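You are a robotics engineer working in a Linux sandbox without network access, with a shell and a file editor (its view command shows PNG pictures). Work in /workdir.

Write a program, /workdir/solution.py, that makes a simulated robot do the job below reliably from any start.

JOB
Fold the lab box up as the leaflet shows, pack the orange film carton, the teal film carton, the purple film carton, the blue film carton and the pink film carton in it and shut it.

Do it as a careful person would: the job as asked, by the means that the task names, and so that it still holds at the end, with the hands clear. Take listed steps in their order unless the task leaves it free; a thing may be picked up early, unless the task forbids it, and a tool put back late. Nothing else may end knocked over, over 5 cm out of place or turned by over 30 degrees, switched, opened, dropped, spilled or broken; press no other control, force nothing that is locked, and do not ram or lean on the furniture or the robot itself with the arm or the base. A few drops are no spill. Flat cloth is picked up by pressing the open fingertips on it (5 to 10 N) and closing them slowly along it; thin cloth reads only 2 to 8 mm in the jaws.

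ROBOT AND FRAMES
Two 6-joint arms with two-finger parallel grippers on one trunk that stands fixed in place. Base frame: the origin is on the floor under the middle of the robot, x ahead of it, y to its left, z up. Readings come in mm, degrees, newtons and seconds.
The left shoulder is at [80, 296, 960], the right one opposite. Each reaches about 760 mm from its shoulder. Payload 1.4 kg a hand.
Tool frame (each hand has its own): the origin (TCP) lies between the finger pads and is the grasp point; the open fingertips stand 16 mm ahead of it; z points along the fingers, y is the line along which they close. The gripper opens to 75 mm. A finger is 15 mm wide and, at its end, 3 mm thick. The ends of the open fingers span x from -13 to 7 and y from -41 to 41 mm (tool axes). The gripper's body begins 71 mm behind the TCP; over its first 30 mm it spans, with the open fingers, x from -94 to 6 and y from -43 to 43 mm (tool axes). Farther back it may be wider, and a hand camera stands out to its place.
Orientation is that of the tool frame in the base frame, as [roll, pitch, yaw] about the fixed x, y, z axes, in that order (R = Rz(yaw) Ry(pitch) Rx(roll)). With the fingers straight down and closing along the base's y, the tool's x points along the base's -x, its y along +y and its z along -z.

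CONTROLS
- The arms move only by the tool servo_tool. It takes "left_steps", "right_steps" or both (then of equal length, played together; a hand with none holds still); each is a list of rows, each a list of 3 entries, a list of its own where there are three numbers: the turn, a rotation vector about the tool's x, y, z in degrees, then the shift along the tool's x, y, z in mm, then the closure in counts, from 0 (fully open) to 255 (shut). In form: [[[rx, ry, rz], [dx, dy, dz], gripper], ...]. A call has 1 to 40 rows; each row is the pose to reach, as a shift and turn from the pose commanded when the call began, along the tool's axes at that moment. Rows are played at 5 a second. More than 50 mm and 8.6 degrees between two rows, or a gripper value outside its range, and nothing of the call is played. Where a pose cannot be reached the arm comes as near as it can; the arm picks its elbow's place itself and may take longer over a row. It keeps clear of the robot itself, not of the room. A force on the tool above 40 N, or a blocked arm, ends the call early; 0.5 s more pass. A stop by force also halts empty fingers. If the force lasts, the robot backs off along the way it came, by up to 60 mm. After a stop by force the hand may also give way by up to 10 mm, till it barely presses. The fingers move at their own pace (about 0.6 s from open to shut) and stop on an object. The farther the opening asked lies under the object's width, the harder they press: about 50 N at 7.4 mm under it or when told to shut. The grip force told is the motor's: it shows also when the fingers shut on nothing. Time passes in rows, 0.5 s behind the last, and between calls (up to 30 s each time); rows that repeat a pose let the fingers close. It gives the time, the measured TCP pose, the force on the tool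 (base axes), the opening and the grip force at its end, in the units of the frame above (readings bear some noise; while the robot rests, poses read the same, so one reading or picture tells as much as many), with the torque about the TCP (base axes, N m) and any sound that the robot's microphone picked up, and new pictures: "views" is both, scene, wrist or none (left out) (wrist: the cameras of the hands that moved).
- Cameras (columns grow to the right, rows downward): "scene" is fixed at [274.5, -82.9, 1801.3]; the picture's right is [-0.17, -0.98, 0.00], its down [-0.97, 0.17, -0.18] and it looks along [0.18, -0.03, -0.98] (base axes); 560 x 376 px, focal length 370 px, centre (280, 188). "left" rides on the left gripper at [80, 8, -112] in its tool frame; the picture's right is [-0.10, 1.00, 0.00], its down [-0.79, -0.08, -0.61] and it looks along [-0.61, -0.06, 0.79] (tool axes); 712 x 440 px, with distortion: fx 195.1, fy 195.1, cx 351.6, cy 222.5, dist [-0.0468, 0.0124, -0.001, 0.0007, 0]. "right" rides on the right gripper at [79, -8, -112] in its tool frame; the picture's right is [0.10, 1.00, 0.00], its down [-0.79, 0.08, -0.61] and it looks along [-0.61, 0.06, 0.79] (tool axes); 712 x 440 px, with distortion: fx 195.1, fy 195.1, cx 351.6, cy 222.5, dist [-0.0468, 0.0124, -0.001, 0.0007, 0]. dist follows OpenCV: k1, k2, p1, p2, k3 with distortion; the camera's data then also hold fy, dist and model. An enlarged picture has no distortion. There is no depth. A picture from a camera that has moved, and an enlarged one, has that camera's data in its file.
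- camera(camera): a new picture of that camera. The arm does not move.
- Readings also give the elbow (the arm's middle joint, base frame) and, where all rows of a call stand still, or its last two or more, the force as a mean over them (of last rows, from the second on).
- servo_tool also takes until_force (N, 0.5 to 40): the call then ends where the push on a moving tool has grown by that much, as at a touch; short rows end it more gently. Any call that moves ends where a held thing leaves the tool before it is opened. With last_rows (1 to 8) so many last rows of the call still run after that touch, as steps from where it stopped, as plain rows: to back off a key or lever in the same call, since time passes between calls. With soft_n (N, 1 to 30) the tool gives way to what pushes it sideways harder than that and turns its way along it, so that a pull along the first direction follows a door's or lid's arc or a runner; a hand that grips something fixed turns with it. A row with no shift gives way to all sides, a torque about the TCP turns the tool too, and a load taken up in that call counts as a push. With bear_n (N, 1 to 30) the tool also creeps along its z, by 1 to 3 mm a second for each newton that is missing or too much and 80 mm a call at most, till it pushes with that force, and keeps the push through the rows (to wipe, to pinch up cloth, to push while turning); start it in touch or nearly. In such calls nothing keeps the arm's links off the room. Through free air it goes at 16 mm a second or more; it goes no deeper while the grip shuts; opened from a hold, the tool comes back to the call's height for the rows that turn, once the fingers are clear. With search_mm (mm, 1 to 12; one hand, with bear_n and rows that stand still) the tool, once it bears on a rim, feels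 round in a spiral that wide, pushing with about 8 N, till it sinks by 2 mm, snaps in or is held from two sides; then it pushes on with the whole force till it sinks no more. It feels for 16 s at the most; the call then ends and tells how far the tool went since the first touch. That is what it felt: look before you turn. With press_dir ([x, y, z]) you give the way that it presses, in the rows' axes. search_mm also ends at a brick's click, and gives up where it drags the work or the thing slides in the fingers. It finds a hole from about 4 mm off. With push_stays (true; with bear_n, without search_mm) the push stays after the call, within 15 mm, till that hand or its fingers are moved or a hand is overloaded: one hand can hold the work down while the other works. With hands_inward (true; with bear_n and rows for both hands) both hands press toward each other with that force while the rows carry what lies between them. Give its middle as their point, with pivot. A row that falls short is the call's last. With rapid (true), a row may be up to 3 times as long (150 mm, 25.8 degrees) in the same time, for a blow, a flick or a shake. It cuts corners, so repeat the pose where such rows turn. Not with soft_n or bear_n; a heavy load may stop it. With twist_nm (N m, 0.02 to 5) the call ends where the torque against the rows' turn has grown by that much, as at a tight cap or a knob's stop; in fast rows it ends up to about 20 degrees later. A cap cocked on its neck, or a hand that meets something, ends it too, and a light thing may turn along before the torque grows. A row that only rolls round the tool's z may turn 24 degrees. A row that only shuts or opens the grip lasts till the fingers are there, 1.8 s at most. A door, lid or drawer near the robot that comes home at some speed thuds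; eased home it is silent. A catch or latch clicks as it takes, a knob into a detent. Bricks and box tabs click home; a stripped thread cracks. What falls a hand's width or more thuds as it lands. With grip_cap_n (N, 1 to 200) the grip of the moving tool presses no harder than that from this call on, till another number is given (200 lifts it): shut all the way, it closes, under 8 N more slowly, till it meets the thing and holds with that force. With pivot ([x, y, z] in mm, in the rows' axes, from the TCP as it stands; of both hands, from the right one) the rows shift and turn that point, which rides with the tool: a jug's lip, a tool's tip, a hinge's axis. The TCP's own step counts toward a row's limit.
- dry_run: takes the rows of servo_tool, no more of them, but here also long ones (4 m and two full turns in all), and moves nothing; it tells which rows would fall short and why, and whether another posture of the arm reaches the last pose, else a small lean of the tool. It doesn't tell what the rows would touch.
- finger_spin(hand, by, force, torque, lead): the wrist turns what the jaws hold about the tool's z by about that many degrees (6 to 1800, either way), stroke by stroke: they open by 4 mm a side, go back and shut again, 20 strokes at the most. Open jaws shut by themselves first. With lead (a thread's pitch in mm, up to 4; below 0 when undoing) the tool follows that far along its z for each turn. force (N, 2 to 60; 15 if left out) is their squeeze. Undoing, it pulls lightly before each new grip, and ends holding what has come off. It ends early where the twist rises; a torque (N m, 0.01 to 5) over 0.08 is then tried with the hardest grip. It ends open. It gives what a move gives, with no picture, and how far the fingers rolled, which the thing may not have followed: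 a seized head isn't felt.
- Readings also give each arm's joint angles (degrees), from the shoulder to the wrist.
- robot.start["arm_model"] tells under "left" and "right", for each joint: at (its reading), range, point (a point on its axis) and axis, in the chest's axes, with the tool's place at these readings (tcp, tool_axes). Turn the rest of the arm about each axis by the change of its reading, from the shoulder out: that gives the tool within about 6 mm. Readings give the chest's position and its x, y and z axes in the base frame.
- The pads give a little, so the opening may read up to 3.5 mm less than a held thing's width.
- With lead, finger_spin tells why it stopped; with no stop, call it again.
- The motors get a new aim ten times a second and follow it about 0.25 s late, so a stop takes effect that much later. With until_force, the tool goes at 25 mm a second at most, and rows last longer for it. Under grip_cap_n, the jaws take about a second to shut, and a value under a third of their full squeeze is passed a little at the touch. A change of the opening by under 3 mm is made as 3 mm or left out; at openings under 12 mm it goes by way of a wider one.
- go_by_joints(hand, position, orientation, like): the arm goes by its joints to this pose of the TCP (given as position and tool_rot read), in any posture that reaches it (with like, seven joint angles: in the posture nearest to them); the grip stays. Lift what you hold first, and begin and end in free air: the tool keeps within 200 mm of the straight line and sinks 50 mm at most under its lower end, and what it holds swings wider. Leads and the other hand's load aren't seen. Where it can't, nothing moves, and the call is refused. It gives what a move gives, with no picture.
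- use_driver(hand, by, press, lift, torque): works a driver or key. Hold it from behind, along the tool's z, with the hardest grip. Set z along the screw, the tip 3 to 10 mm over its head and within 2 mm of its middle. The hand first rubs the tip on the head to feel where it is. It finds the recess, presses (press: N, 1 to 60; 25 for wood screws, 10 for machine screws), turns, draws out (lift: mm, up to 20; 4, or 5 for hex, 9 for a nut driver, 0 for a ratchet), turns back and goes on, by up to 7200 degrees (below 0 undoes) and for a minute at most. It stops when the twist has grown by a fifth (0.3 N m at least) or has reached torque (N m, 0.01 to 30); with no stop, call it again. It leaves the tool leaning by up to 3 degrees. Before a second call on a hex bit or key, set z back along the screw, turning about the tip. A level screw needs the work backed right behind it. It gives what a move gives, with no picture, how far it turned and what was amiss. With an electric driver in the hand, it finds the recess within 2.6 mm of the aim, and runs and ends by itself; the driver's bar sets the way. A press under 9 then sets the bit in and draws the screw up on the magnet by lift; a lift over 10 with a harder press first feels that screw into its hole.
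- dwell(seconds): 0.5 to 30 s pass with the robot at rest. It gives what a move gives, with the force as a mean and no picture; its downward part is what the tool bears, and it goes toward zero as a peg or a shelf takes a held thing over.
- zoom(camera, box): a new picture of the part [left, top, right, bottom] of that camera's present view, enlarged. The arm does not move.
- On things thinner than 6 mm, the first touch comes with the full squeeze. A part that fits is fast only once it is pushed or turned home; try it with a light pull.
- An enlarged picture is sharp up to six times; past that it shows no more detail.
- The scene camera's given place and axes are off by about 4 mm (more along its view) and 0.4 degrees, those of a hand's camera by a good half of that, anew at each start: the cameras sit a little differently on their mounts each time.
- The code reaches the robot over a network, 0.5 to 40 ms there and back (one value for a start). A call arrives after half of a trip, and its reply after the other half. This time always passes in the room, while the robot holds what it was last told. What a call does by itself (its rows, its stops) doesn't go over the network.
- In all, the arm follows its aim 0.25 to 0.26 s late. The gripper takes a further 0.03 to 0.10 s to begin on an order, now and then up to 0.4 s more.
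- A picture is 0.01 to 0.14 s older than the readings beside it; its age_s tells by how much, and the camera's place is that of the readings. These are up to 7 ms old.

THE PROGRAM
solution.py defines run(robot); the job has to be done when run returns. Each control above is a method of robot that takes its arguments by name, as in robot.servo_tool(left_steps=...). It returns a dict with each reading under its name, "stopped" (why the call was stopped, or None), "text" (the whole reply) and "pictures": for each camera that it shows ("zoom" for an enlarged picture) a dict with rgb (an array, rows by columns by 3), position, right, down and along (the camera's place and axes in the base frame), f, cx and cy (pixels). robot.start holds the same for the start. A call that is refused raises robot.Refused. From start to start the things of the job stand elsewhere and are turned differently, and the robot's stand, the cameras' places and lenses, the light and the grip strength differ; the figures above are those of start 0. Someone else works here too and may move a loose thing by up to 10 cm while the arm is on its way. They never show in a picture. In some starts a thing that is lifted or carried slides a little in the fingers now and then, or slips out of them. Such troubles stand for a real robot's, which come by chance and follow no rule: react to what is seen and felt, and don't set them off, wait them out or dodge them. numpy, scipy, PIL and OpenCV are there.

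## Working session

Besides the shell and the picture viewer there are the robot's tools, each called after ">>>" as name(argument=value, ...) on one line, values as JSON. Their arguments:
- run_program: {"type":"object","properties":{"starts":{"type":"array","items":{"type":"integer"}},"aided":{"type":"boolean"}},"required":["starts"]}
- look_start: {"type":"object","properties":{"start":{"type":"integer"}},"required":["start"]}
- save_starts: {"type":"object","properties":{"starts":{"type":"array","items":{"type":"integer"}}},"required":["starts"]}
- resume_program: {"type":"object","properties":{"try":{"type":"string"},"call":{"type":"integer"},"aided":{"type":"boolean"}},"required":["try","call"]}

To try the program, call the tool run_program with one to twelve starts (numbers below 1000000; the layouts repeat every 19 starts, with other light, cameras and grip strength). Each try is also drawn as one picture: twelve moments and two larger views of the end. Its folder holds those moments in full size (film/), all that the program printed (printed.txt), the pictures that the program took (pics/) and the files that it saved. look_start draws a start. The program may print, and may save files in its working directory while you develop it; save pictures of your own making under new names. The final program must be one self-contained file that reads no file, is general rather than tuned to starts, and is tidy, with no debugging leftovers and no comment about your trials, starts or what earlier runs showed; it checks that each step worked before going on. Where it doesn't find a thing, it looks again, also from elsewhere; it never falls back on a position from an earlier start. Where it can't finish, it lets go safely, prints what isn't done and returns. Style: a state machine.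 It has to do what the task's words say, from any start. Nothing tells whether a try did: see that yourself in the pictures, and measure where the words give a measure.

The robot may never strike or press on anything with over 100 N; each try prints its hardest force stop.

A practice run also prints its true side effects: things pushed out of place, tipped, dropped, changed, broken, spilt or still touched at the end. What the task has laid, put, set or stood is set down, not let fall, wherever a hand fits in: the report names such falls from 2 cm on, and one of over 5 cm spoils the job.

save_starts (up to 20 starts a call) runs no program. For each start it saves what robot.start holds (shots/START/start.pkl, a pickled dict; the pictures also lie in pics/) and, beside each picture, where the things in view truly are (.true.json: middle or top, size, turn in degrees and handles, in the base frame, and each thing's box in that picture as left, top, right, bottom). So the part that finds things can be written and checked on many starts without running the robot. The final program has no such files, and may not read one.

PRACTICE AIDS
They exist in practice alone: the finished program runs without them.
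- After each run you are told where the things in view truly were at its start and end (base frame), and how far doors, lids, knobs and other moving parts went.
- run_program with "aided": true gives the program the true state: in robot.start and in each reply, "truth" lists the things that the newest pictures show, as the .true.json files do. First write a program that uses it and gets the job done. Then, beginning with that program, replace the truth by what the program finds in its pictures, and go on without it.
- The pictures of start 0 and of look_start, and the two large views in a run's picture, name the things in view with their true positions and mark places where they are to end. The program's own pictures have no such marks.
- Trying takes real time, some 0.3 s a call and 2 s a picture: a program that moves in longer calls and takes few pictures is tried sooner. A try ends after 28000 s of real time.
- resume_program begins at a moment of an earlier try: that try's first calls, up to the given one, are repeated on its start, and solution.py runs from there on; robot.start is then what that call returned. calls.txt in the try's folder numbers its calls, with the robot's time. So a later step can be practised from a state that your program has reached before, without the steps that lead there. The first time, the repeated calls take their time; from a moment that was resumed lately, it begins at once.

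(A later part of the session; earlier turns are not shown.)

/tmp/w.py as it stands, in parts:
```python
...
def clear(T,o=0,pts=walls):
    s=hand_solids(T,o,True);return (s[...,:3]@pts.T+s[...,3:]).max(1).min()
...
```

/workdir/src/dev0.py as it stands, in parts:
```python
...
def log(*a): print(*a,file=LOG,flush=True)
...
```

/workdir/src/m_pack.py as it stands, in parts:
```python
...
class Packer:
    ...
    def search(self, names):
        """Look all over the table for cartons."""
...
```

>>> run_program(starts=[11,5,6,9,10,13], aided=true)

```text
start 11: the program ran to its end; ended at 2324 s after 1147 calls; force stops 1, the hardest at 40 N; side effects: none; picture: runs/113_start11/film.png
truly, at the start (base frame, mm): lab box middle [339.0, 134.0, 741.0], turned 163.0 degrees; orange film carton middle [676.0, 296.0, 754.0], turned -43.0 degrees; lab box inside top [338.0, 132.0, 743.0], turned 163.0 degrees; teal film carton middle [559.0, 257.0, 754.0], turned -35.0 degrees; purple film carton middle [563.0, 90.0, 754.0], turned 139.0 degrees; blue film carton middle [486.0, -100.0, 758.0], turned -145.0 degrees; pink film carton middle [454.0, -192.0, 758.0], turned 140.0 degrees; lab box lid middle [281.0, -54.0, 741.0], turned to 0.0 degrees (shut 90.0, open 0.0); lab box right lid wing middle [189.0, -28.0, 741.0], turned to 0.0 degrees (shut 90.0, open 0.0); lab box lid flap middle [254.0, -140.0, 741.0], turned to 0.0 degrees (shut 90.0, open 0.0); lab box back wall middle [309.0, 38.0, 741.0], turned to -0.0 degrees (shut 90.0, open 0.0); lab box left lid wing middle [371.0, -84.0, 741.0], turned to 0.0 degrees (shut 90.0, open 0.0); lab box right back ear middle [208.0, 69.0, 741.0], turned to 0.0 degrees (shut 90.0, open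 0.0); lab box left back ear middle [410.0, 7.0, 741.0], turned to 0.0 degrees (shut 90.0, open 0.0); lab box right side middle [238.0, 165.0, 741.0], turned to -0.0 degrees (shut 90.0, open 0.0); lab box right front ear middle [268.0, 263.0, 741.0], turned to -0.0 degrees (shut 90.0, open 0.0)
truly, at the end (base frame, mm): lab box middle [351.0, 20.0, 741.0], turned -179.0 degrees; orange film carton middle [676.0, 296.0, 754.0], turned -43.0 degrees; lab box inside top [351.0, 18.0, 743.0], turned -179.0 degrees; teal film carton middle [307.0, -9.0, 757.0], turned -89.0 degrees; purple film carton middle [398.0, -14.0, 757.0], turned 91.0 degrees; blue film carton middle [489.0, -211.0, 758.0], turned 107.0 degrees; pink film carton middle [272.0, 357.0, 758.0], turned 90.0 degrees; lab box lid flap middle [354.0, -209.0, 871.0], turned to 66.5 degrees (shut 90.0, open 0.0); lab box right lid wing middle [276.0, -147.0, 828.0], turned to 90.0 degrees (shut 90.0, open 0.0); lab box lid middle [353.0, -154.0, 811.0], turned to -1.3 degrees (shut 90.0, open 0.0); lab box left lid wing middle [431.0, -145.0, 828.0], turned to 87.1 degrees (shut 90.0, open 0.0); lab box wall top middle [349.0, 94.0, 790.0], turned to 89.1 degrees (shut 90.0, open 0.0); lab box front wall middle [349.0, 97.0, 766.0], turned to 89.4 degrees (shut 90.0, open 0.0); lab box right front ear middle [297.0, 93.0, 766.0], turned to 89.6 degrees (shut 90.0, open 0.0); lab box inner wall middle [349.0, 90.0, 766.0], turned to 90.1 degrees (shut 90.0, open 0.0); lab box back wall middle [352.0, -76.0, 756.0], turned to 36.2 degrees (shut 90.0, open 0.0)
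truly, parts that move: lab box lid turns from 90 (shut) to 0 (open) degrees: 0 at the start, -21.3 to 58.1 on the way, -1.3 at the end; lab box right lid wing turns from 90 (shut) to 0 (open) degrees: 0 at the start, 0 to 163.6 on the way, 90 at the end; lab box lid flap turns from 90 (shut) to 0 (open) degrees: 0 at the start, 0 to 113.3 on the way, 66.5 at the end; lab box back wall turns from 90 (shut) to 0 (open) degrees: -0 at the start, -1.2 to 45.2 on the way, 36.2 at the end; lab box left lid wing turns from 90 (shut) to 0 (open) degrees: 0 at the start, 0 to 146.2 on the way, 87.1 at the end; lab box right back ear turns from 90 (shut) to 0 (open) degrees: 0 at the start, -27.9 to 154.4 on the way, 84.6 at the end; lab box left back ear turns from 90 (shut) to 0 (open) degrees: 0 at the start, -27.9 to 152.8 on the way, 84.5 at the end; lab box right side turns from 90 (shut) to 0 (open) degrees: -0 at the start, -0 to 146.5 on the way, 89.1 at the end
Not done: 'pack' and all that follows it, because the blue carton is not to be seen.

start 5: the program ran to its end; ended at 1894 s after 870 calls; force stops 0; side effects: none; picture: runs/113_start5/film.png
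truly, at the start (base frame, mm): lab box middle [328.0, 95.0, 741.0], turned 176.0 degrees; orange film carton middle [562.0, 38.0, 754.0], turned 94.0 degrees; lab box inside top [328.0, 93.0, 743.0], turned 176.0 degrees; teal film carton middle [519.0, -58.0, 754.0], turned 64.0 degrees; purple film carton middle [525.0, 155.0, 754.0], turned 114.0 degrees; blue film carton middle [514.0, -151.0, 758.0], turned -91.0 degrees; pink film carton middle [354.0, -290.0, 758.0], turned -5.0 degrees; lab box front wall middle [336.0, 196.0, 741.0], turned to -0.0 degrees (shut 90.0, open 0.0); lab box wall top middle [338.0, 223.0, 741.0], turned to -0.0 degrees (shut 90.0, open 0.0); lab box inner wall middle [340.0, 250.0, 741.0], turned to 0.0 degrees (shut 90.0, open 0.0); lab box left front ear middle [441.0, 190.0, 741.0], turned to -0.0 degrees (shut 90.0, open 0.0); lab box left side middle [434.0, 87.0, 741.0], turned to -0.0 degrees (shut 90.0, open 0.0); lab box right front ear middle [230.0, 205.0, 741.0], turned to -0.0 degrees (shut 90.0, open 0.0); lab box right side middle [223.0, 103.0, 741.0], turned to -0.0 degrees (shut 90.0, open 0.0); lab box lid flap middle [307.0, -191.0, 741.0], turned to 0.0 degrees (shut 90.0, open 0.0); lab box lid middle [314.0, -101.0, 741.0], turned to 0.0 degrees (shut 90.0, open 0.0)
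truly, at the end (base frame, mm): lab box middle [352.0, 27.0, 741.0], turned -179.0 degrees; lab box inside top [352.0, 25.0, 743.0], turned -179.0 degrees; yellow-dotted cap middle [315.0, 425.0, 746.0], turned 90.0 degrees; blue-dotted cap middle [410.0, 425.0, 746.0], turned 90.0 degrees; lab box wall top middle [350.0, 100.0, 789.0], turned to 91.5 degrees (shut 90.0, open 0.0); lab box front wall middle [350.0, 104.0, 766.0], turned to 89.4 degrees (shut 90.0, open 0.0); lab box inner wall middle [350.0, 97.0, 766.0], turned to 87.7 degrees (shut 90.0, open 0.0); green-taped lens middle [315.0, 515.0, 773.0], turned -105.0 degrees; green-dotted cap middle [220.0, 485.0, 746.0], turned 90.0 degrees; white-taped lens middle [415.0, 515.0, 776.0], turned -95.0 degrees; lab box back wall middle [353.0, -51.0, 766.0], turned to 87.5 degrees (shut 90.0, open 0.0); lab box left back ear middle [408.0, -46.0, 766.0], turned to 89.4 degrees (shut 90.0, open 0.0); lab box lid middle [352.0, 20.0, 786.0], turned to 95.1 degrees (shut 90.0, open 0.0); lab box right side middle [270.0, 25.0, 766.0], turned to 89.7 degrees (shut 90.0, open 0.0); lab box right lid wing middle [275.0, 20.0, 768.0], turned to 90.0 degrees (shut 90.0, open 0.0); lab box left side middle [433.0, 28.0, 766.0], turned to 89.7 degrees (shut 90.0, open 0.0)
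truly, parts that move: lab box front wall turns from 90 (shut) to 0 (open) degrees: -0 at the start, -0.1 to 90.6 on the way, 89.4 at the end; lab box wall top turns from 90 (shut) to 0 (open) degrees: -0 at the start, -2.7 to 93 on the way, 91.5 at the end; lab box inner wall turns from 90 (shut) to 0 (open) degrees: 0 at the start, 0 to 125.2 on the way, 87.7 at the end; lab box left front ear turns from 90 (shut) to 0 (open) degrees: -0 at the start, -32.6 to 139.6 on the way, 89.6 at the end; lab box left side turns from 90 (shut) to 0 (open) degrees: -0 at the start, -0 to 147.8 on the way, 89.7 at the end; lab box right front ear turns from 90 (shut) to 0 (open) degrees: -0 at the start, -26.3 to 146.2 on the way, 89.6 at the end; lab box right side turns from 90 (shut) to 0 (open) degrees: -0 at the start, -0 to 145.6 on the way, 89.7 at the end; lab box lid flap turns from 90 (shut) to 0 (open) degrees: 0 at the start, 0 to 108.5 on the way, 84.5 at the end
The box is folded, packed and shut.

start 6: the program ran to its end; ended at 1866 s after 875 calls; force stops 0; side effects: none; picture: runs/113_start6/film.png
truly, at the start (base frame, mm): lab box middle [313.0, 24.0, 741.0], turned 175.0 degrees; orange film carton middle [551.0, 254.0, 754.0], turned -63.0 degrees; lab box inside top [313.0, 22.0, 743.0], turned 175.0 degrees; teal film carton middle [584.0, 156.0, 754.0], turned 174.0 degrees; purple film carton middle [489.0, 42.0, 754.0], turned 46.0 degrees; blue film carton middle [552.0, -253.0, 758.0], turned 40.0 degrees; pink film carton middle [502.0, -74.0, 758.0], turned 38.0 degrees; green-taped lens middle [315.0, 515.0, 773.0], turned -105.0 degrees; blue-taped lens middle [315.0, 610.0, 769.0], turned -80.0 degrees;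 white-taped lens middle [415.0, 515.0, 776.0], turned -95.0 degrees; lab box left lid wing middle [392.0, -182.0, 741.0], turned to 0.0 degrees (shut 90.0, open 0.0); lab box lid middle [297.0, -172.0, 741.0], turned to 0.0 degrees (shut 90.0, open 0.0); grey lens cup middle [220.0, 575.0, 750.0], turned 90.0 degrees; yellow-taped lens middle [415.0, 610.0, 763.0], turned -70.0 degrees; lab box left back ear middle [410.0, -84.0, 741.0], turned to 0.0 degrees (shut 90.0, open 0.0); green-dotted cap middle [220.0, 485.0, 746.0], turned 90.0 degrees
truly, at the end (base frame, mm): lab box middle [347.0, 27.0, 741.0], turned -179.0 degrees; lab box inside top [347.0, 25.0, 743.0], turned -179.0 degrees; blue-dotted cap middle [410.0, 425.0, 746.0], turned 90.0 degrees; lab box wall top middle [346.0, 100.0, 789.0], turned to 93.3 degrees (shut 90.0, open 0.0); lab box front wall middle [346.0, 104.0, 766.0], turned to 89.4 degrees (shut 90.0, open 0.0); green-taped lens middle [315.0, 515.0, 773.0], turned -105.0 degrees; lab box inner wall middle [346.0, 96.0, 765.0], turned to 85.9 degrees (shut 90.0, open 0.0); lab box lid flap middle [346.0, 92.0, 763.0], turned to 84.5 degrees (shut 90.0, open 0.0); white-taped lens middle [415.0, 515.0, 776.0], turned -95.0 degrees; lab box back wall middle [348.0, -51.0, 766.0], turned to 87.5 degrees (shut 90.0, open 0.0); lab box left back ear middle [402.0, -46.0, 766.0], turned to 89.4 degrees (shut 90.0, open 0.0); lab box lid middle [347.0, 20.0, 786.0], turned to 95.1 degrees (shut 90.0, open 0.0); lab box right side middle [265.0, 26.0, 766.0], turned to 89.7 degrees (shut 90.0, open 0.0); lab box right lid wing middle [270.0, 21.0, 768.0], turned to 89.0 degrees (shut 90.0, open 0.0); lab box left side middle [428.0, 28.0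, 766.0], turned to 89.8 degrees (shut 90.0, open 0.0); yellow-taped lens middle [415.0, 610.0, 763.0], turned -70.0 degrees
truly, parts that move: lab box left lid wing turns from 90 (shut) to 0 (open) degrees: 0 at the start, 0 to 152.1 on the way, 90.2 at the end; lab box lid turns from 90 (shut) to 0 (open) degrees: 0 at the start, -10 to 95.1 on the way, 95.1 at the end; lab box left back ear turns from 90 (shut) to 0 (open) degrees: 0 at the start, -27.9 to 153.5 on the way, 89.4 at the end; lab box back wall turns from 90 (shut) to 0 (open) degrees: -0 at the start, -0.2 to 90.5 on the way, 87.5 at the end; lab box lid flap turns from 90 (shut) to 0 (open) degrees: 0 at the start, 0 to 109.2 on the way, 84.5 at the end; lab box right lid wing turns from 90 (shut) to 0 (open) degrees: 0 at the start, 0 to 158.3 on the way, 89 at the end; lab box inner wall turns from 90 (shut) to 0 (open) degrees: 0 at the start, 0 to 125.5 on the way, 85.9 at the end; lab box right back ear turns from 90 (shut) to 0 (open) degrees: 0 at the start, -23.4 to 150.3 on the way, 89.4 at the end
The box is folded, packed and shut.

start 9: the program ran to its end; ended at 1971 s after 900 calls; force stops 1, the hardest at 40 N; side effects: none; picture: runs/113_start9/film.png
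truly, at the start (base frame, mm): lab box middle [292.0, -72.0, 741.0], turned 142.0 degrees; orange film carton middle [465.0, 285.0, 754.0], turned -122.0 degrees; lab box inside top [291.0, -74.0, 743.0], turned 142.0 degrees; teal film carton middle [530.0, 81.0, 754.0], turned -98.0 degrees; purple film carton middle [446.0, 164.0, 754.0], turned 44.0 degrees; blue film carton middle [499.0, -98.0, 758.0], turned 1.0 degrees; pink film carton middle [461.0, -169.0, 758.0], turned 158.0 degrees; lab box left side middle [375.0, -138.0, 741.0], turned to -0.0 degrees (shut 90.0, open 0.0); green-taped lens middle [315.0, 515.0, 773.0], turned -105.0 degrees; lab box left back ear middle [313.0, -216.0, 741.0], turned to 0.0 degrees (shut 90.0, open 0.0); green-dotted cap middle [220.0, 485.0, 746.0], turned 90.0 degrees; yellow-dotted cap middle [315.0, 425.0, 746.0], turned 90.0 degrees; lab box back wall middle [230.0, -152.0, 741.0], turned to -0.0 degrees (shut 90.0, open 0.0); lab box left front ear middle [439.0, -58.0, 741.0], turned to -0.0 degrees (shut 90.0, open 0.0); grey lens cup middle [220.0, 575.0, 750.0], turned 90.0 degrees; blue-taped lens middle [315.0, 610.0, 769.0], turned -80.0 degrees
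truly, at the end (base frame, mm): lab box middle [347.0, 24.0, 741.0], turned -178.0 degrees; lab box inside top [347.0, 22.0, 743.0], turned -178.0 degrees; yellow-dotted cap middle [315.0, 425.0, 746.0], turned 90.0 degrees; blue-dotted cap middle [410.0, 425.0, 746.0], turned 90.0 degrees; lab box wall top middle [345.0, 98.0, 789.0], turned to 93.2 degrees (shut 90.0, open 0.0); lab box front wall middle [344.0, 101.0, 766.0], turned to 89.4 degrees (shut 90.0, open 0.0); lab box inner wall middle [345.0, 94.0, 765.0], turned to 85.9 degrees (shut 90.0, open 0.0); lab box lid flap middle [345.0, 89.0, 763.0], turned to 84.6 degrees (shut 90.0, open 0.0); white-taped lens middle [415.0, 515.0, 776.0], turned -95.0 degrees; lab box back wall middle [349.0, -53.0, 766.0], turned to 87.6 degrees (shut 90.0, open 0.0); lab box left back ear middle [404.0, -48.0, 766.0], turned to 89.4 degrees (shut 90.0, open 0.0); lab box lid middle [347.0, 17.0, 786.0], turned to 95.1 degrees (shut 90.0, open 0.0); lab box right side middle [265.0, 22.0, 766.0], turned to 89.7 degrees (shut 90.0, open 0.0); lab box right lid wing middle [270.0, 17.0, 768.0], turned to 89.7 degrees (shut 90.0, open 0.0); lab box left side middle [428.0, 27.0, 766.0], turned to 89.7 degrees (shut 90.0, open 0.0); white-dotted cap middle [500.0, 560.0, 746.0], turned 90.0 degrees
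truly, parts that move: lab box left side turns from 90 (shut) to 0 (open) degrees: -0 at the start, -0 to 146.7 on the way, 89.7 at the end; lab box left back ear turns from 90 (shut) to 0 (open) degrees: 0 at the start, -27.9 to 153.5 on the way, 89.4 at the end; lab box back wall turns from 90 (shut) to 0 (open) degrees: -0 at the start, -0.5 to 90.5 on the way, 87.6 at the end; lab box left front ear turns from 90 (shut) to 0 (open) degrees: -0 at the start, -27.9 to 141.5 on the way, 89.6 at the end; lab box front wall turns from 90 (shut) to 0 (open) degrees: -0 at the start, -0.1 to 90.6 on the way, 89.4 at the end; lab box left lid wing turns from 90 (shut) to 0 (open) degrees: 0 at the start, 0 to 172 on the way, 102.5 at the end; lab box wall top turns from 90 (shut) to 0 (open) degrees: -0 at the start, -0.3 to 98.1 on the way, 93.2 at the end; lab box lid turns from 90 (shut) to 0 (open) degrees: -0 at the start, -18.4 to 95.1 on the way, 95.1 at the end
The box is folded, packed and shut.

start 10: the program ran to its end; ended at 1996 s after 914 calls; force stops 0; side effects: none; picture: runs/113_start10/film.png
truly, at the start (base frame, mm): lab box middle [353.0, 98.0, 741.0], turned 151.0 degrees; orange film carton middle [599.0, 272.0, 754.0], turned -149.0 degrees; lab box inside top [352.0, 96.0, 743.0], turned 151.0 degrees; teal film carton middle [549.0, 80.0, 754.0], turned 125.0 degrees; purple film carton middle [490.0, -67.0, 754.0], turned 142.0 degrees; blue film carton middle [481.0, -166.0, 758.0], turned 169.0 degrees; pink film carton middle [554.0, -253.0, 758.0], turned 166.0 degrees; lab box right side middle [261.0, 149.0, 741.0], turned to 0.0 degrees (shut 90.0, open 0.0); lab box front wall middle [402.0, 186.0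, 741.0], turned to -0.0 degrees (shut 90.0, open 0.0); lab box back wall middle [305.0, 9.0, 741.0], turned to -0.0 degrees (shut 90.0, open 0.0); lab box right back ear middle [212.0, 61.0, 741.0], turned to 0.0 degrees (shut 90.0, open 0.0); lab box right front ear middle [310.0, 238.0, 741.0], turned to -0.0 degrees (shut 90.0, open 0.0); lab box wall top middle [415.0, 210.0, 741.0], turned to -0.0 degrees (shut 90.0, open 0.0); lab box left side middle [446.0, 47.0, 741.0], turned to -0.0 degrees (shut 90.0, open 0.0); lab box inner wall middle [428.0, 234.0, 741.0], turned to 0.0 degrees (shut 90.0, open 0.0); lab box left back ear middle [397.0, -41.0, 741.0], turned to 0.0 degrees (shut 90.0, open 0.0)
truly, at the end (base frame, mm): lab box middle [347.0, 16.0, 741.0], turned -177.0 degrees; lab box inside top [347.0, 14.0, 743.0], turned -177.0 degrees; yellow-dotted cap middle [315.0, 475.0, 746.0], turned 90.0 degrees; lab box wall top middle [344.0, 89.0, 789.0], turned to 94.8 degrees (shut 90.0, open 0.0); blue-dotted cap middle [410.0, 475.0, 746.0], turned 90.0 degrees; lab box front wall middle [343.0, 93.0, 766.0], turned to 89.4 degrees (shut 90.0, open 0.0); lab box inner wall middle [344.0, 85.0, 765.0], turned to 84.4 degrees (shut 90.0, open 0.0); lab box back wall middle [350.0, -62.0, 766.0], turned to 87.6 degrees (shut 90.0, open 0.0); green-taped lens middle [315.0, 565.0, 773.0], turned -105.0 degrees; lab box left back ear middle [405.0, -55.0, 766.0], turned to 89.4 degrees (shut 90.0, open 0.0); green-dotted cap middle [220.0, 535.0, 746.0], turned 90.0 degrees; white-taped lens middle [415.0, 565.0, 776.0], turned -95.0 degrees; lab box lid middle [347.0, 9.0, 786.0], turned to 95.1 degrees (shut 90.0, open 0.0); lab box right side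 middle [265.0, 12.0, 766.0], turned to 89.9 degrees (shut 90.0, open 0.0); lab box right lid wing middle [270.0, 8.0, 768.0], turned to 89.6 degrees (shut 90.0, open 0.0); lab box left side middle [428.0, 19.0, 766.0], turned to 89.8 degrees (shut 90.0, open 0.0)
truly, parts that move: lab box right side turns from 90 (shut) to 0 (open) degrees: 0 at the start, 0 to 146.5 on the way, 89.9 at the end; lab box front wall turns from 90 (shut) to 0 (open) degrees: -0 at the start, -0.1 to 90.6 on the way, 89.4 at the end; lab box back wall turns from 90 (shut) to 0 (open) degrees: -0 at the start, -0.1 to 90.5 on the way, 87.6 at the end; lab box right back ear turns from 90 (shut) to 0 (open) degrees: 0 at the start, -27.9 to 152.1 on the way, 89.7 at the end; lab box right front ear turns from 90 (shut) to 0 (open) degrees: -0 at the start, -27.9 to 148.5 on the way, 89.6 at the end; lab box wall top turns from 90 (shut) to 0 (open) degrees: -0 at the start, -0.3 to 97 on the way, 94.8 at the end; lab box left side turns from 90 (shut) to 0 (open) degrees: -0 at the start, -0 to 145.9 on the way, 89.8 at the end; lab box inner wall turns from 90 (shut) to 0 (open) degrees: 0 at the start, 0 to 103.3 on the way, 84.4 at the end
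The box is folded, packed and shut.

start 13: the program ran to its end; ended at 1834 s after 848 calls; force stops 0; side effects: none; picture: runs/113_start13/film.png
truly, at the start (base frame, mm): lab box middle [344.0, 214.0, 741.0], turned -173.0 degrees; orange film carton middle [551.0, 400.0, 754.0], turned 104.0 degrees; lab box inside top [344.0, 212.0, 743.0], turned -173.0 degrees; teal film carton middle [559.0, 214.0, 754.0], turned -109.0 degrees; purple film carton middle [533.0, -38.0, 754.0], turned 22.0 degrees; blue film carton middle [426.0, -185.0, 758.0], turned 164.0 degrees; pink film carton middle [520.0, -145.0, 758.0], turned 70.0 degrees; lab box front wall middle [331.0, 314.0, 741.0], turned to -0.0 degrees (shut 90.0, open 0.0); lab box right side middle [239.0, 200.0, 741.0], turned to -0.0 degrees (shut 90.0, open 0.0); lab box wall top middle [327.0, 341.0, 741.0], turned to -0.0 degrees (shut 90.0, open 0.0); lab box right front ear middle [226.0, 302.0, 741.0], turned to -0.0 degrees (shut 90.0, open 0.0); lab box inner wall middle [324.0, 368.0, 741.0], turned to 0.0 degrees (shut 90.0, open 0.0); lab box back wall middle [357.0, 114.0, 741.0], turned to -0.0 degrees (shut 90.0, open 0.0); lab box left side middle [449.0, 227.0, 741.0], turned to -0.0 degrees (shut 90.0, open 0.0); lab box right back ear middle [252.0, 101.0, 741.0], turned to 0.0 degrees (shut 90.0, open 0.0); lab box left front ear middle [435.0, 329.0, 741.0], turned to -0.0 degrees (shut 90.0, open 0.0)
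truly, at the end (base frame, mm): lab box middle [344.0, 20.0, 741.0], turned 180.0 degrees; lab box inside top [344.0, 18.0, 743.0], turned 180.0 degrees; lab box wall top middle [344.0, 93.0, 789.0], turned to 93.3 degrees (shut 90.0, open 0.0); lab box front wall middle [344.0, 97.0, 766.0], turned to 89.4 degrees (shut 90.0, open 0.0); lab box right front ear middle [292.0, 93.0, 766.0], turned to 89.6 degrees (shut 90.0, open 0.0); lab box inner wall middle [344.0, 89.0, 765.0], turned to 85.9 degrees (shut 90.0, open 0.0); yellow-dotted cap middle [315.0, 525.0, 746.0], turned 90.0 degrees; lab box back wall middle [343.0, -58.0, 766.0], turned to 87.5 degrees (shut 90.0, open 0.0); blue-dotted cap middle [410.0, 525.0, 746.0], turned 90.0 degrees; lab box left back ear middle [398.0, -54.0, 766.0], turned to 89.4 degrees (shut 90.0, open 0.0); lab box lid middle [344.0, 13.0, 786.0], turned to 95.1 degrees (shut 90.0, open 0.0); lab box right side middle [262.0, 20.0, 766.0], turned to 89.7 degrees (shut 90.0, open 0.0); lab box right lid wing middle [267.0, 15.0, 768.0], turned to 89.5 degrees (shut 90.0, open 0.0); lab box left side middle [425.0, 19.0, 766.0], turned to 89.8 degrees (shut 90.0, open 0.0); lab box left lid wing middle [420.0, 15.0, 768.0], turned to 92.7 degrees (shut 90.0, open 0.0); green-taped lens middle [315.0, 615.0, 773.0], turned -105.0 degrees
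truly, parts that move: lab box front wall turns from 90 (shut) to 0 (open) degrees: -0 at the start, -0.1 to 90.6 on the way, 89.4 at the end; lab box right side turns from 90 (shut) to 0 (open) degrees: -0 at the start, -0 to 145.3 on the way, 89.7 at the end; lab box wall top turns from 90 (shut) to 0 (open) degrees: -0 at the start, -0.4 to 95 on the way, 93.3 at the end; lab box right front ear turns from 90 (shut) to 0 (open) degrees: -0 at the start, -25.5 to 145.3 on the way, 89.6 at the end; lab box inner wall turns from 90 (shut) to 0 (open) degrees: 0 at the start, 0 to 124.5 on the way, 85.9 at the end; lab box back wall turns from 90 (shut) to 0 (open) degrees: -0 at the start, -0.1 to 90.5 on the way, 87.5 at the end; lab box left side turns from 90 (shut) to 0 (open) degrees: -0 at the start, -0 to 151.1 on the way, 89.8 at the end; lab box right back ear turns from 90 (shut) to 0 (open) degrees: 0 at the start, -25.4 to 142.5 on the way, 89.4 at the end
The box is folded, packed and shut.
```

```bash
cd /workdir; cat > sm <<'E'
#!/usr/bin/env python3
# ./sm [NNN] : very short summary
import sys,glob,re,os,collections
os.chdir('/workdir');n=sys.argv[1] if len(sys.argv)>1 else sorted(os.listdir('runs'))[-1][:3]
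for d in sorted(glob.glob('runs/%s*'%n)):
    o=[];c=collections.Counter();stroke=0
    def flush():
        o.extend('%s%s'%(k,'x%d'%v if v>1 else '') for k,v in c.items());c.clear()
    for l in open(d+'/log.txt'):
        w=l.split()
        if not w: continue
        last=w[-1].split('>')[-1] if w[-1].split('>')[-1] not in('persist','travel','wait','set_jaws') or '>' not in w[-1] else '>'.join(w[-1].split('>')[-2:]).replace('>persist','')
        if w[0]=='#': flush();o.append('#%s@%s'%(w[1].replace('fold_','').split('_')[0],w[2]))
        elif w[0]=='TROUBLE': flush();o.append('TROUBLE@%s(%s %s)'%(w[1],'' if 'stopped' in l else ' '.join(w[2:-1])[:32],last))
        elif w[0]=='CRASH': o.append(l)
        elif w[0]=='END': flush();a=dict(zip(w[3::2],w[4::2]));o.append('END@%s %s'%(w[1],' '.join(k+a[k] for k in('lid','rim') if k in a)))
        elif w[0]=='TEXT':
            k='F'+re.search(r'at (\d+) N',l)[1] if 'passed its limit' in l else 'BLOCK' if 'blocked' in l else 'MEET' if 'would meet' in l else 'reach' if 'out of reach' in l else 'LEFT' if 'left the tool' in l else ''.join(w[3:-1])[:14]
            if not(k=='LEFT' and last=='stroke'): c[k+':'+last]+=1
        elif w[0]=='look':
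            if 'NO' in w: c['NO']+=1
            for k,a,b in re.findall(r'(\w+) (-?\d+)/(-?\d+)',l):
                if abs(int(a)-int(b))>9 and not(k[-1]=='E' and int(b)<0) and k not in('flap',): c['~'+k]+=1
        elif w[0] in('pick','drag'): c[w[0]]+=1
        elif w[0]=='put': c['put'+w[2][0]]+=1
        elif w[:2]==['->','no']: c['no']+=1
    s=' '.join(o);print(d[5:].replace('start',''),s if len(s)<900 else s[:600]+' … '+s[-280:])
E
chmod +x sm; ./sm
```

```text
113_10 #clear@66 pickx5 putT #place@167 #sides@211 #ears@342 #roll@402 LEFT:roll_front click,click:press_tabs #square@464 #crease@493 #raise@708 #pack@749 pickx6 no putT #shut@877 #check@903 END@914 lid95 rim95
113_11 #clear@66 pickx6 putT no putF TROUBLE@174(the teal carton came down on som lay_down) LEFT:lay_down>travel pick #place@226 #sides@249 F40:stroke #ears@396 #roll@456 TROUBLE@529(the tabs do not hold roll_front_wall) LEFT:roll_front click,click:clasp #square@565 #crease@594 #raise@820 #pack@861 pick LEFT:pick TROUBLE@871( pick) pickx8 putTx2 no LEFT:lay_down>travel TROUBLE@1055( lay_down>travel) TROUBLE@1082(the blue carton is not to be see search) TROUBLE@1108(the blue carton is not to be see search) TROUBLE@1134(the blue carton is not to be see search) TROUBLE@1140( None) END@1147 rim89
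113_13 #clear@66 pickx4 putT #place@151 #sides@174 #ears@305 #roll@365 LEFT:roll_front click,click:clasp #square@421 #crease@442 #raise@645 #pack@686 pickx5 #shut@811 #check@837 END@848 lid95 rim93
113_5 #clear@66 pickx4 #place@153 #sides@164 #ears@294 #roll@354 click,click:clasp #square@425 #crease@454 #raise@669 #pack@710 pickx5 #shut@833 #check@859 END@870 lid95 rim92
113_6 #clear@66 pickx4 #place@156 #sides@178 #ears@309 #roll@369 click,click:clasp #square@424 #crease@453 #raise@646 #pack@687 pick LEFT:pick TROUBLE@697( pick) pickx5 #shut@838 #check@864 END@875 lid95 rim93
113_9 NO #clear@66 pickx4 #place@148 #sides@171 F40:stroke TROUBLE@174( stroke) ~NS #ears@309 #roll@369 TROUBLE@430(the tabs do not hold roll_front_wall) click,click:clasp #square@465 #crease@494 #raise@707 #pack@748 pickx5 #shut@863 #check@889 END@900 lid95 rim93
```

```bash
cd /workdir && wc -l src/*.py && cat mk && ./lg 113_start11 5000 clear_space
```

```text
   150 src/a_geom.py
   126 src/b_model.py
    41 src/c_picture.py
    34 src/d_tips.py
   121 src/dev0.py
    48 src/dev1.py
     6 src/e1.py
    22 src/e2.py
    13 src/e3.py
    26 src/e4.py
    18 src/e5.py
     4 src/e6.py
    12 src/e7.py
    19 src/e8.py
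   156 src/e_fit.py
   191 src/f_motion.py
   191 src/g_sight.py
    74 src/h_cartons.py
   349 src/k_fold.py
   338 src/m_pack.py
    16 src/s1.py
   268 src/x1.py
     9 src/x2.py
     9 src/x3.py
    21 src/x4.py
   243 src/z_job.py
  2505 total
#!/bin/bash
# ./mk 'STOP="x";FROM="074_start5@100"' [extra.py]
cd /workdir; cat src/[a-z]_*.py src/dev0.py src/dev1.py > solution.py; echo "$1" >> solution.py; [ -n "$2" ] && cat src/$2.py >> solution.py; python3 -m py_compile solution.py
== 113_start11
# clear_space 66 66 purple l c15 [566 91 -40]; -> z4,1 88 blue r c0 [492 -98 37]; -> z13,-4
held 104 [-4.2 0. 0. ] [0. 0. 0.] [0 1 8 1] 1 110 pink r c0 [454 -188 -40]; -> z14,-1
held 121 [5.6 0. 0. ] [0. 0. 0.] [0 1 5 0] 0
put 130 True [328 -40 740 0] [8 -3 3 0] 130 pink l c0 [328 -40 0]; -> z20,-4 152 teal l c15 [566 261 -31]; -> no 51.6 155 teal l c15 [552 253 -34]; -> z4,-2
held 166 [0. 0. 0.] [0. 0. 0.] [8 5 3 0] 0
held 169 [5.2 0. 0. ] [0. 0. 0.] [-2 5 4 0] 1
put 174 False [448 356 740 -90] [-3 8 0 1]
TROUBLE 174 the teal carton came down on something clear_space>lay_down
TEXT 176 row 3 (left): LEFT withdraw>unload>lay_down>travel
search teal 202 purple l c63 [280 416 -75]; -> z1,1
held 215 [0. 0. 0.] [0. 0. 0.] [1 -4 1 0] 10
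held 218 [0. 0. 0.] [0. 0. 0.] [0 0 3 1] 9 {TIGHT joint travel x1}
# place_blank 226
# fold_sides 249 FS 9/12;
TEXT 270 row 3 (left): LEFT fold_sides>lift>stroke FS 17/18; FS 33/30; >156 FS 90/87 FFE -20/-13 FBE -12/-13;
look 315 l 0.89 224 [-7 0 0] NS 1/0; NS 8/11; NS 27/26;
TEXT 365 row 11 (left): LEFT fold_sides>lift>stroke NS 30/28;
TEXT 377 row 11 (left): FORCE at 40 N  fold_sides>lift>stroke NS 33/34; >156 NS 88/87 NFE -13/-13 NBE -12/-13;
# fold_ears 396 >130 FS 76/74 FBE 86/84; >138 NS 80/77 NBE 85/84; >130 FS 75/73 FFE 89/88; >138 NS 76/74 NFE 89/88; FS 89/88; NS 90/88;
# roll_front_wall 456
look 472 l 1.00 155 [-4 0 0] inner 6/6
look 485 l 1.00 157 [-5 1 0] inner 12/13
look 529 l 0.95 152 [-6 2 1] front 53/52
TROUBLE 529 the tabs do not hold roll_front_wall
look 543 l 0.81 156 [-5 1 1] front 50/52
TEXT 552 row 3 (left): LEFT roll_front_wall>roll_front>persist
TEXT 558 heard: click, click roll_front_wall>press_tabs>clasp>persist
look 565 l 1.00 174 [-5 0 1] front 90/89
# square_back_ears 565 FBE 84/84 NBE 85/83; >133 FS 90/? FBE 93/91; >142 NS 91/89 NBE 95/92;
# crease_lid 594 flap 11/13; flap 27/28; flap 44/44; NW 9/13; NW 25/27;
TEXT 687 row 1 (right): LEFT crease_lid>lift>stroke NW 27/28;
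TEXT 697 row 9 (right): LEFT crease_lid>lift>stroke NW 26/28; NW 44/44; >112 flap 53/54; >125 flap 67/67; >150 NW 98/98; FW 7/7; FW 18/17; FW 32/30; >147 FW 90/87;
# raise_back_wall 820 back 36/?;
# pack 861 861 teal l c0 [462 367 87]; -> z6,-1
TEXT 871 row 7 (left): LEFT pack>pack>pick TROUBLE
search teal 898 teal l c0 [458 369 -91]; -> z5,-2
look 921 l 0.99 98 [4 1 0] NBE 92/85 921 purple l c0 [400 440 -45]; -> z6,-2 NBE 92/85;
put 944 True [385 -10 743 -89] [4 7 0 -1]
look 946 l 0.98 105 [-6 1 0] FBE 92/84 NBE 92/85 946 blue r c0 [544 -160 -90]; -> no 60.9 951 blue r c0 [560 -161 -91]; -> z15,-7 973 pink l c0 [340 404 -75]; -> z18,-1
put 995 True [268 356 740 -90] [-1 8 0 0] 995 blue r c0 [484 -208 -75]; -> z16,-4 1017 pink l c0 [268 356 -90]; -> z17,2 1041 blue r c0 [484 -208 -75]; -> z16,-5
held 1054 [0. 0. 0.] [0. 0. 0.] [7 1 -49 2] 0
TEXT 1055 row 1 (right): LEFT pack>lay_down>travel TROUBLE
search blue
TROUBLE 1082 the blue carton is not to be seen pack>search
search blue
TROUBLE 1108 the blue carton is not to be seen pack>search
search blue
TROUBLE 1134 the blue carton is not to be seen pack>search
TROUBLE 1140 None
END 1147 t=2323 NW 90 flap 66 back 36 FW 87 NBE 85 FBE 84 NS 89 NFE 90 inner 90 rim 89 front 89 FFE 90 FS 89
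```

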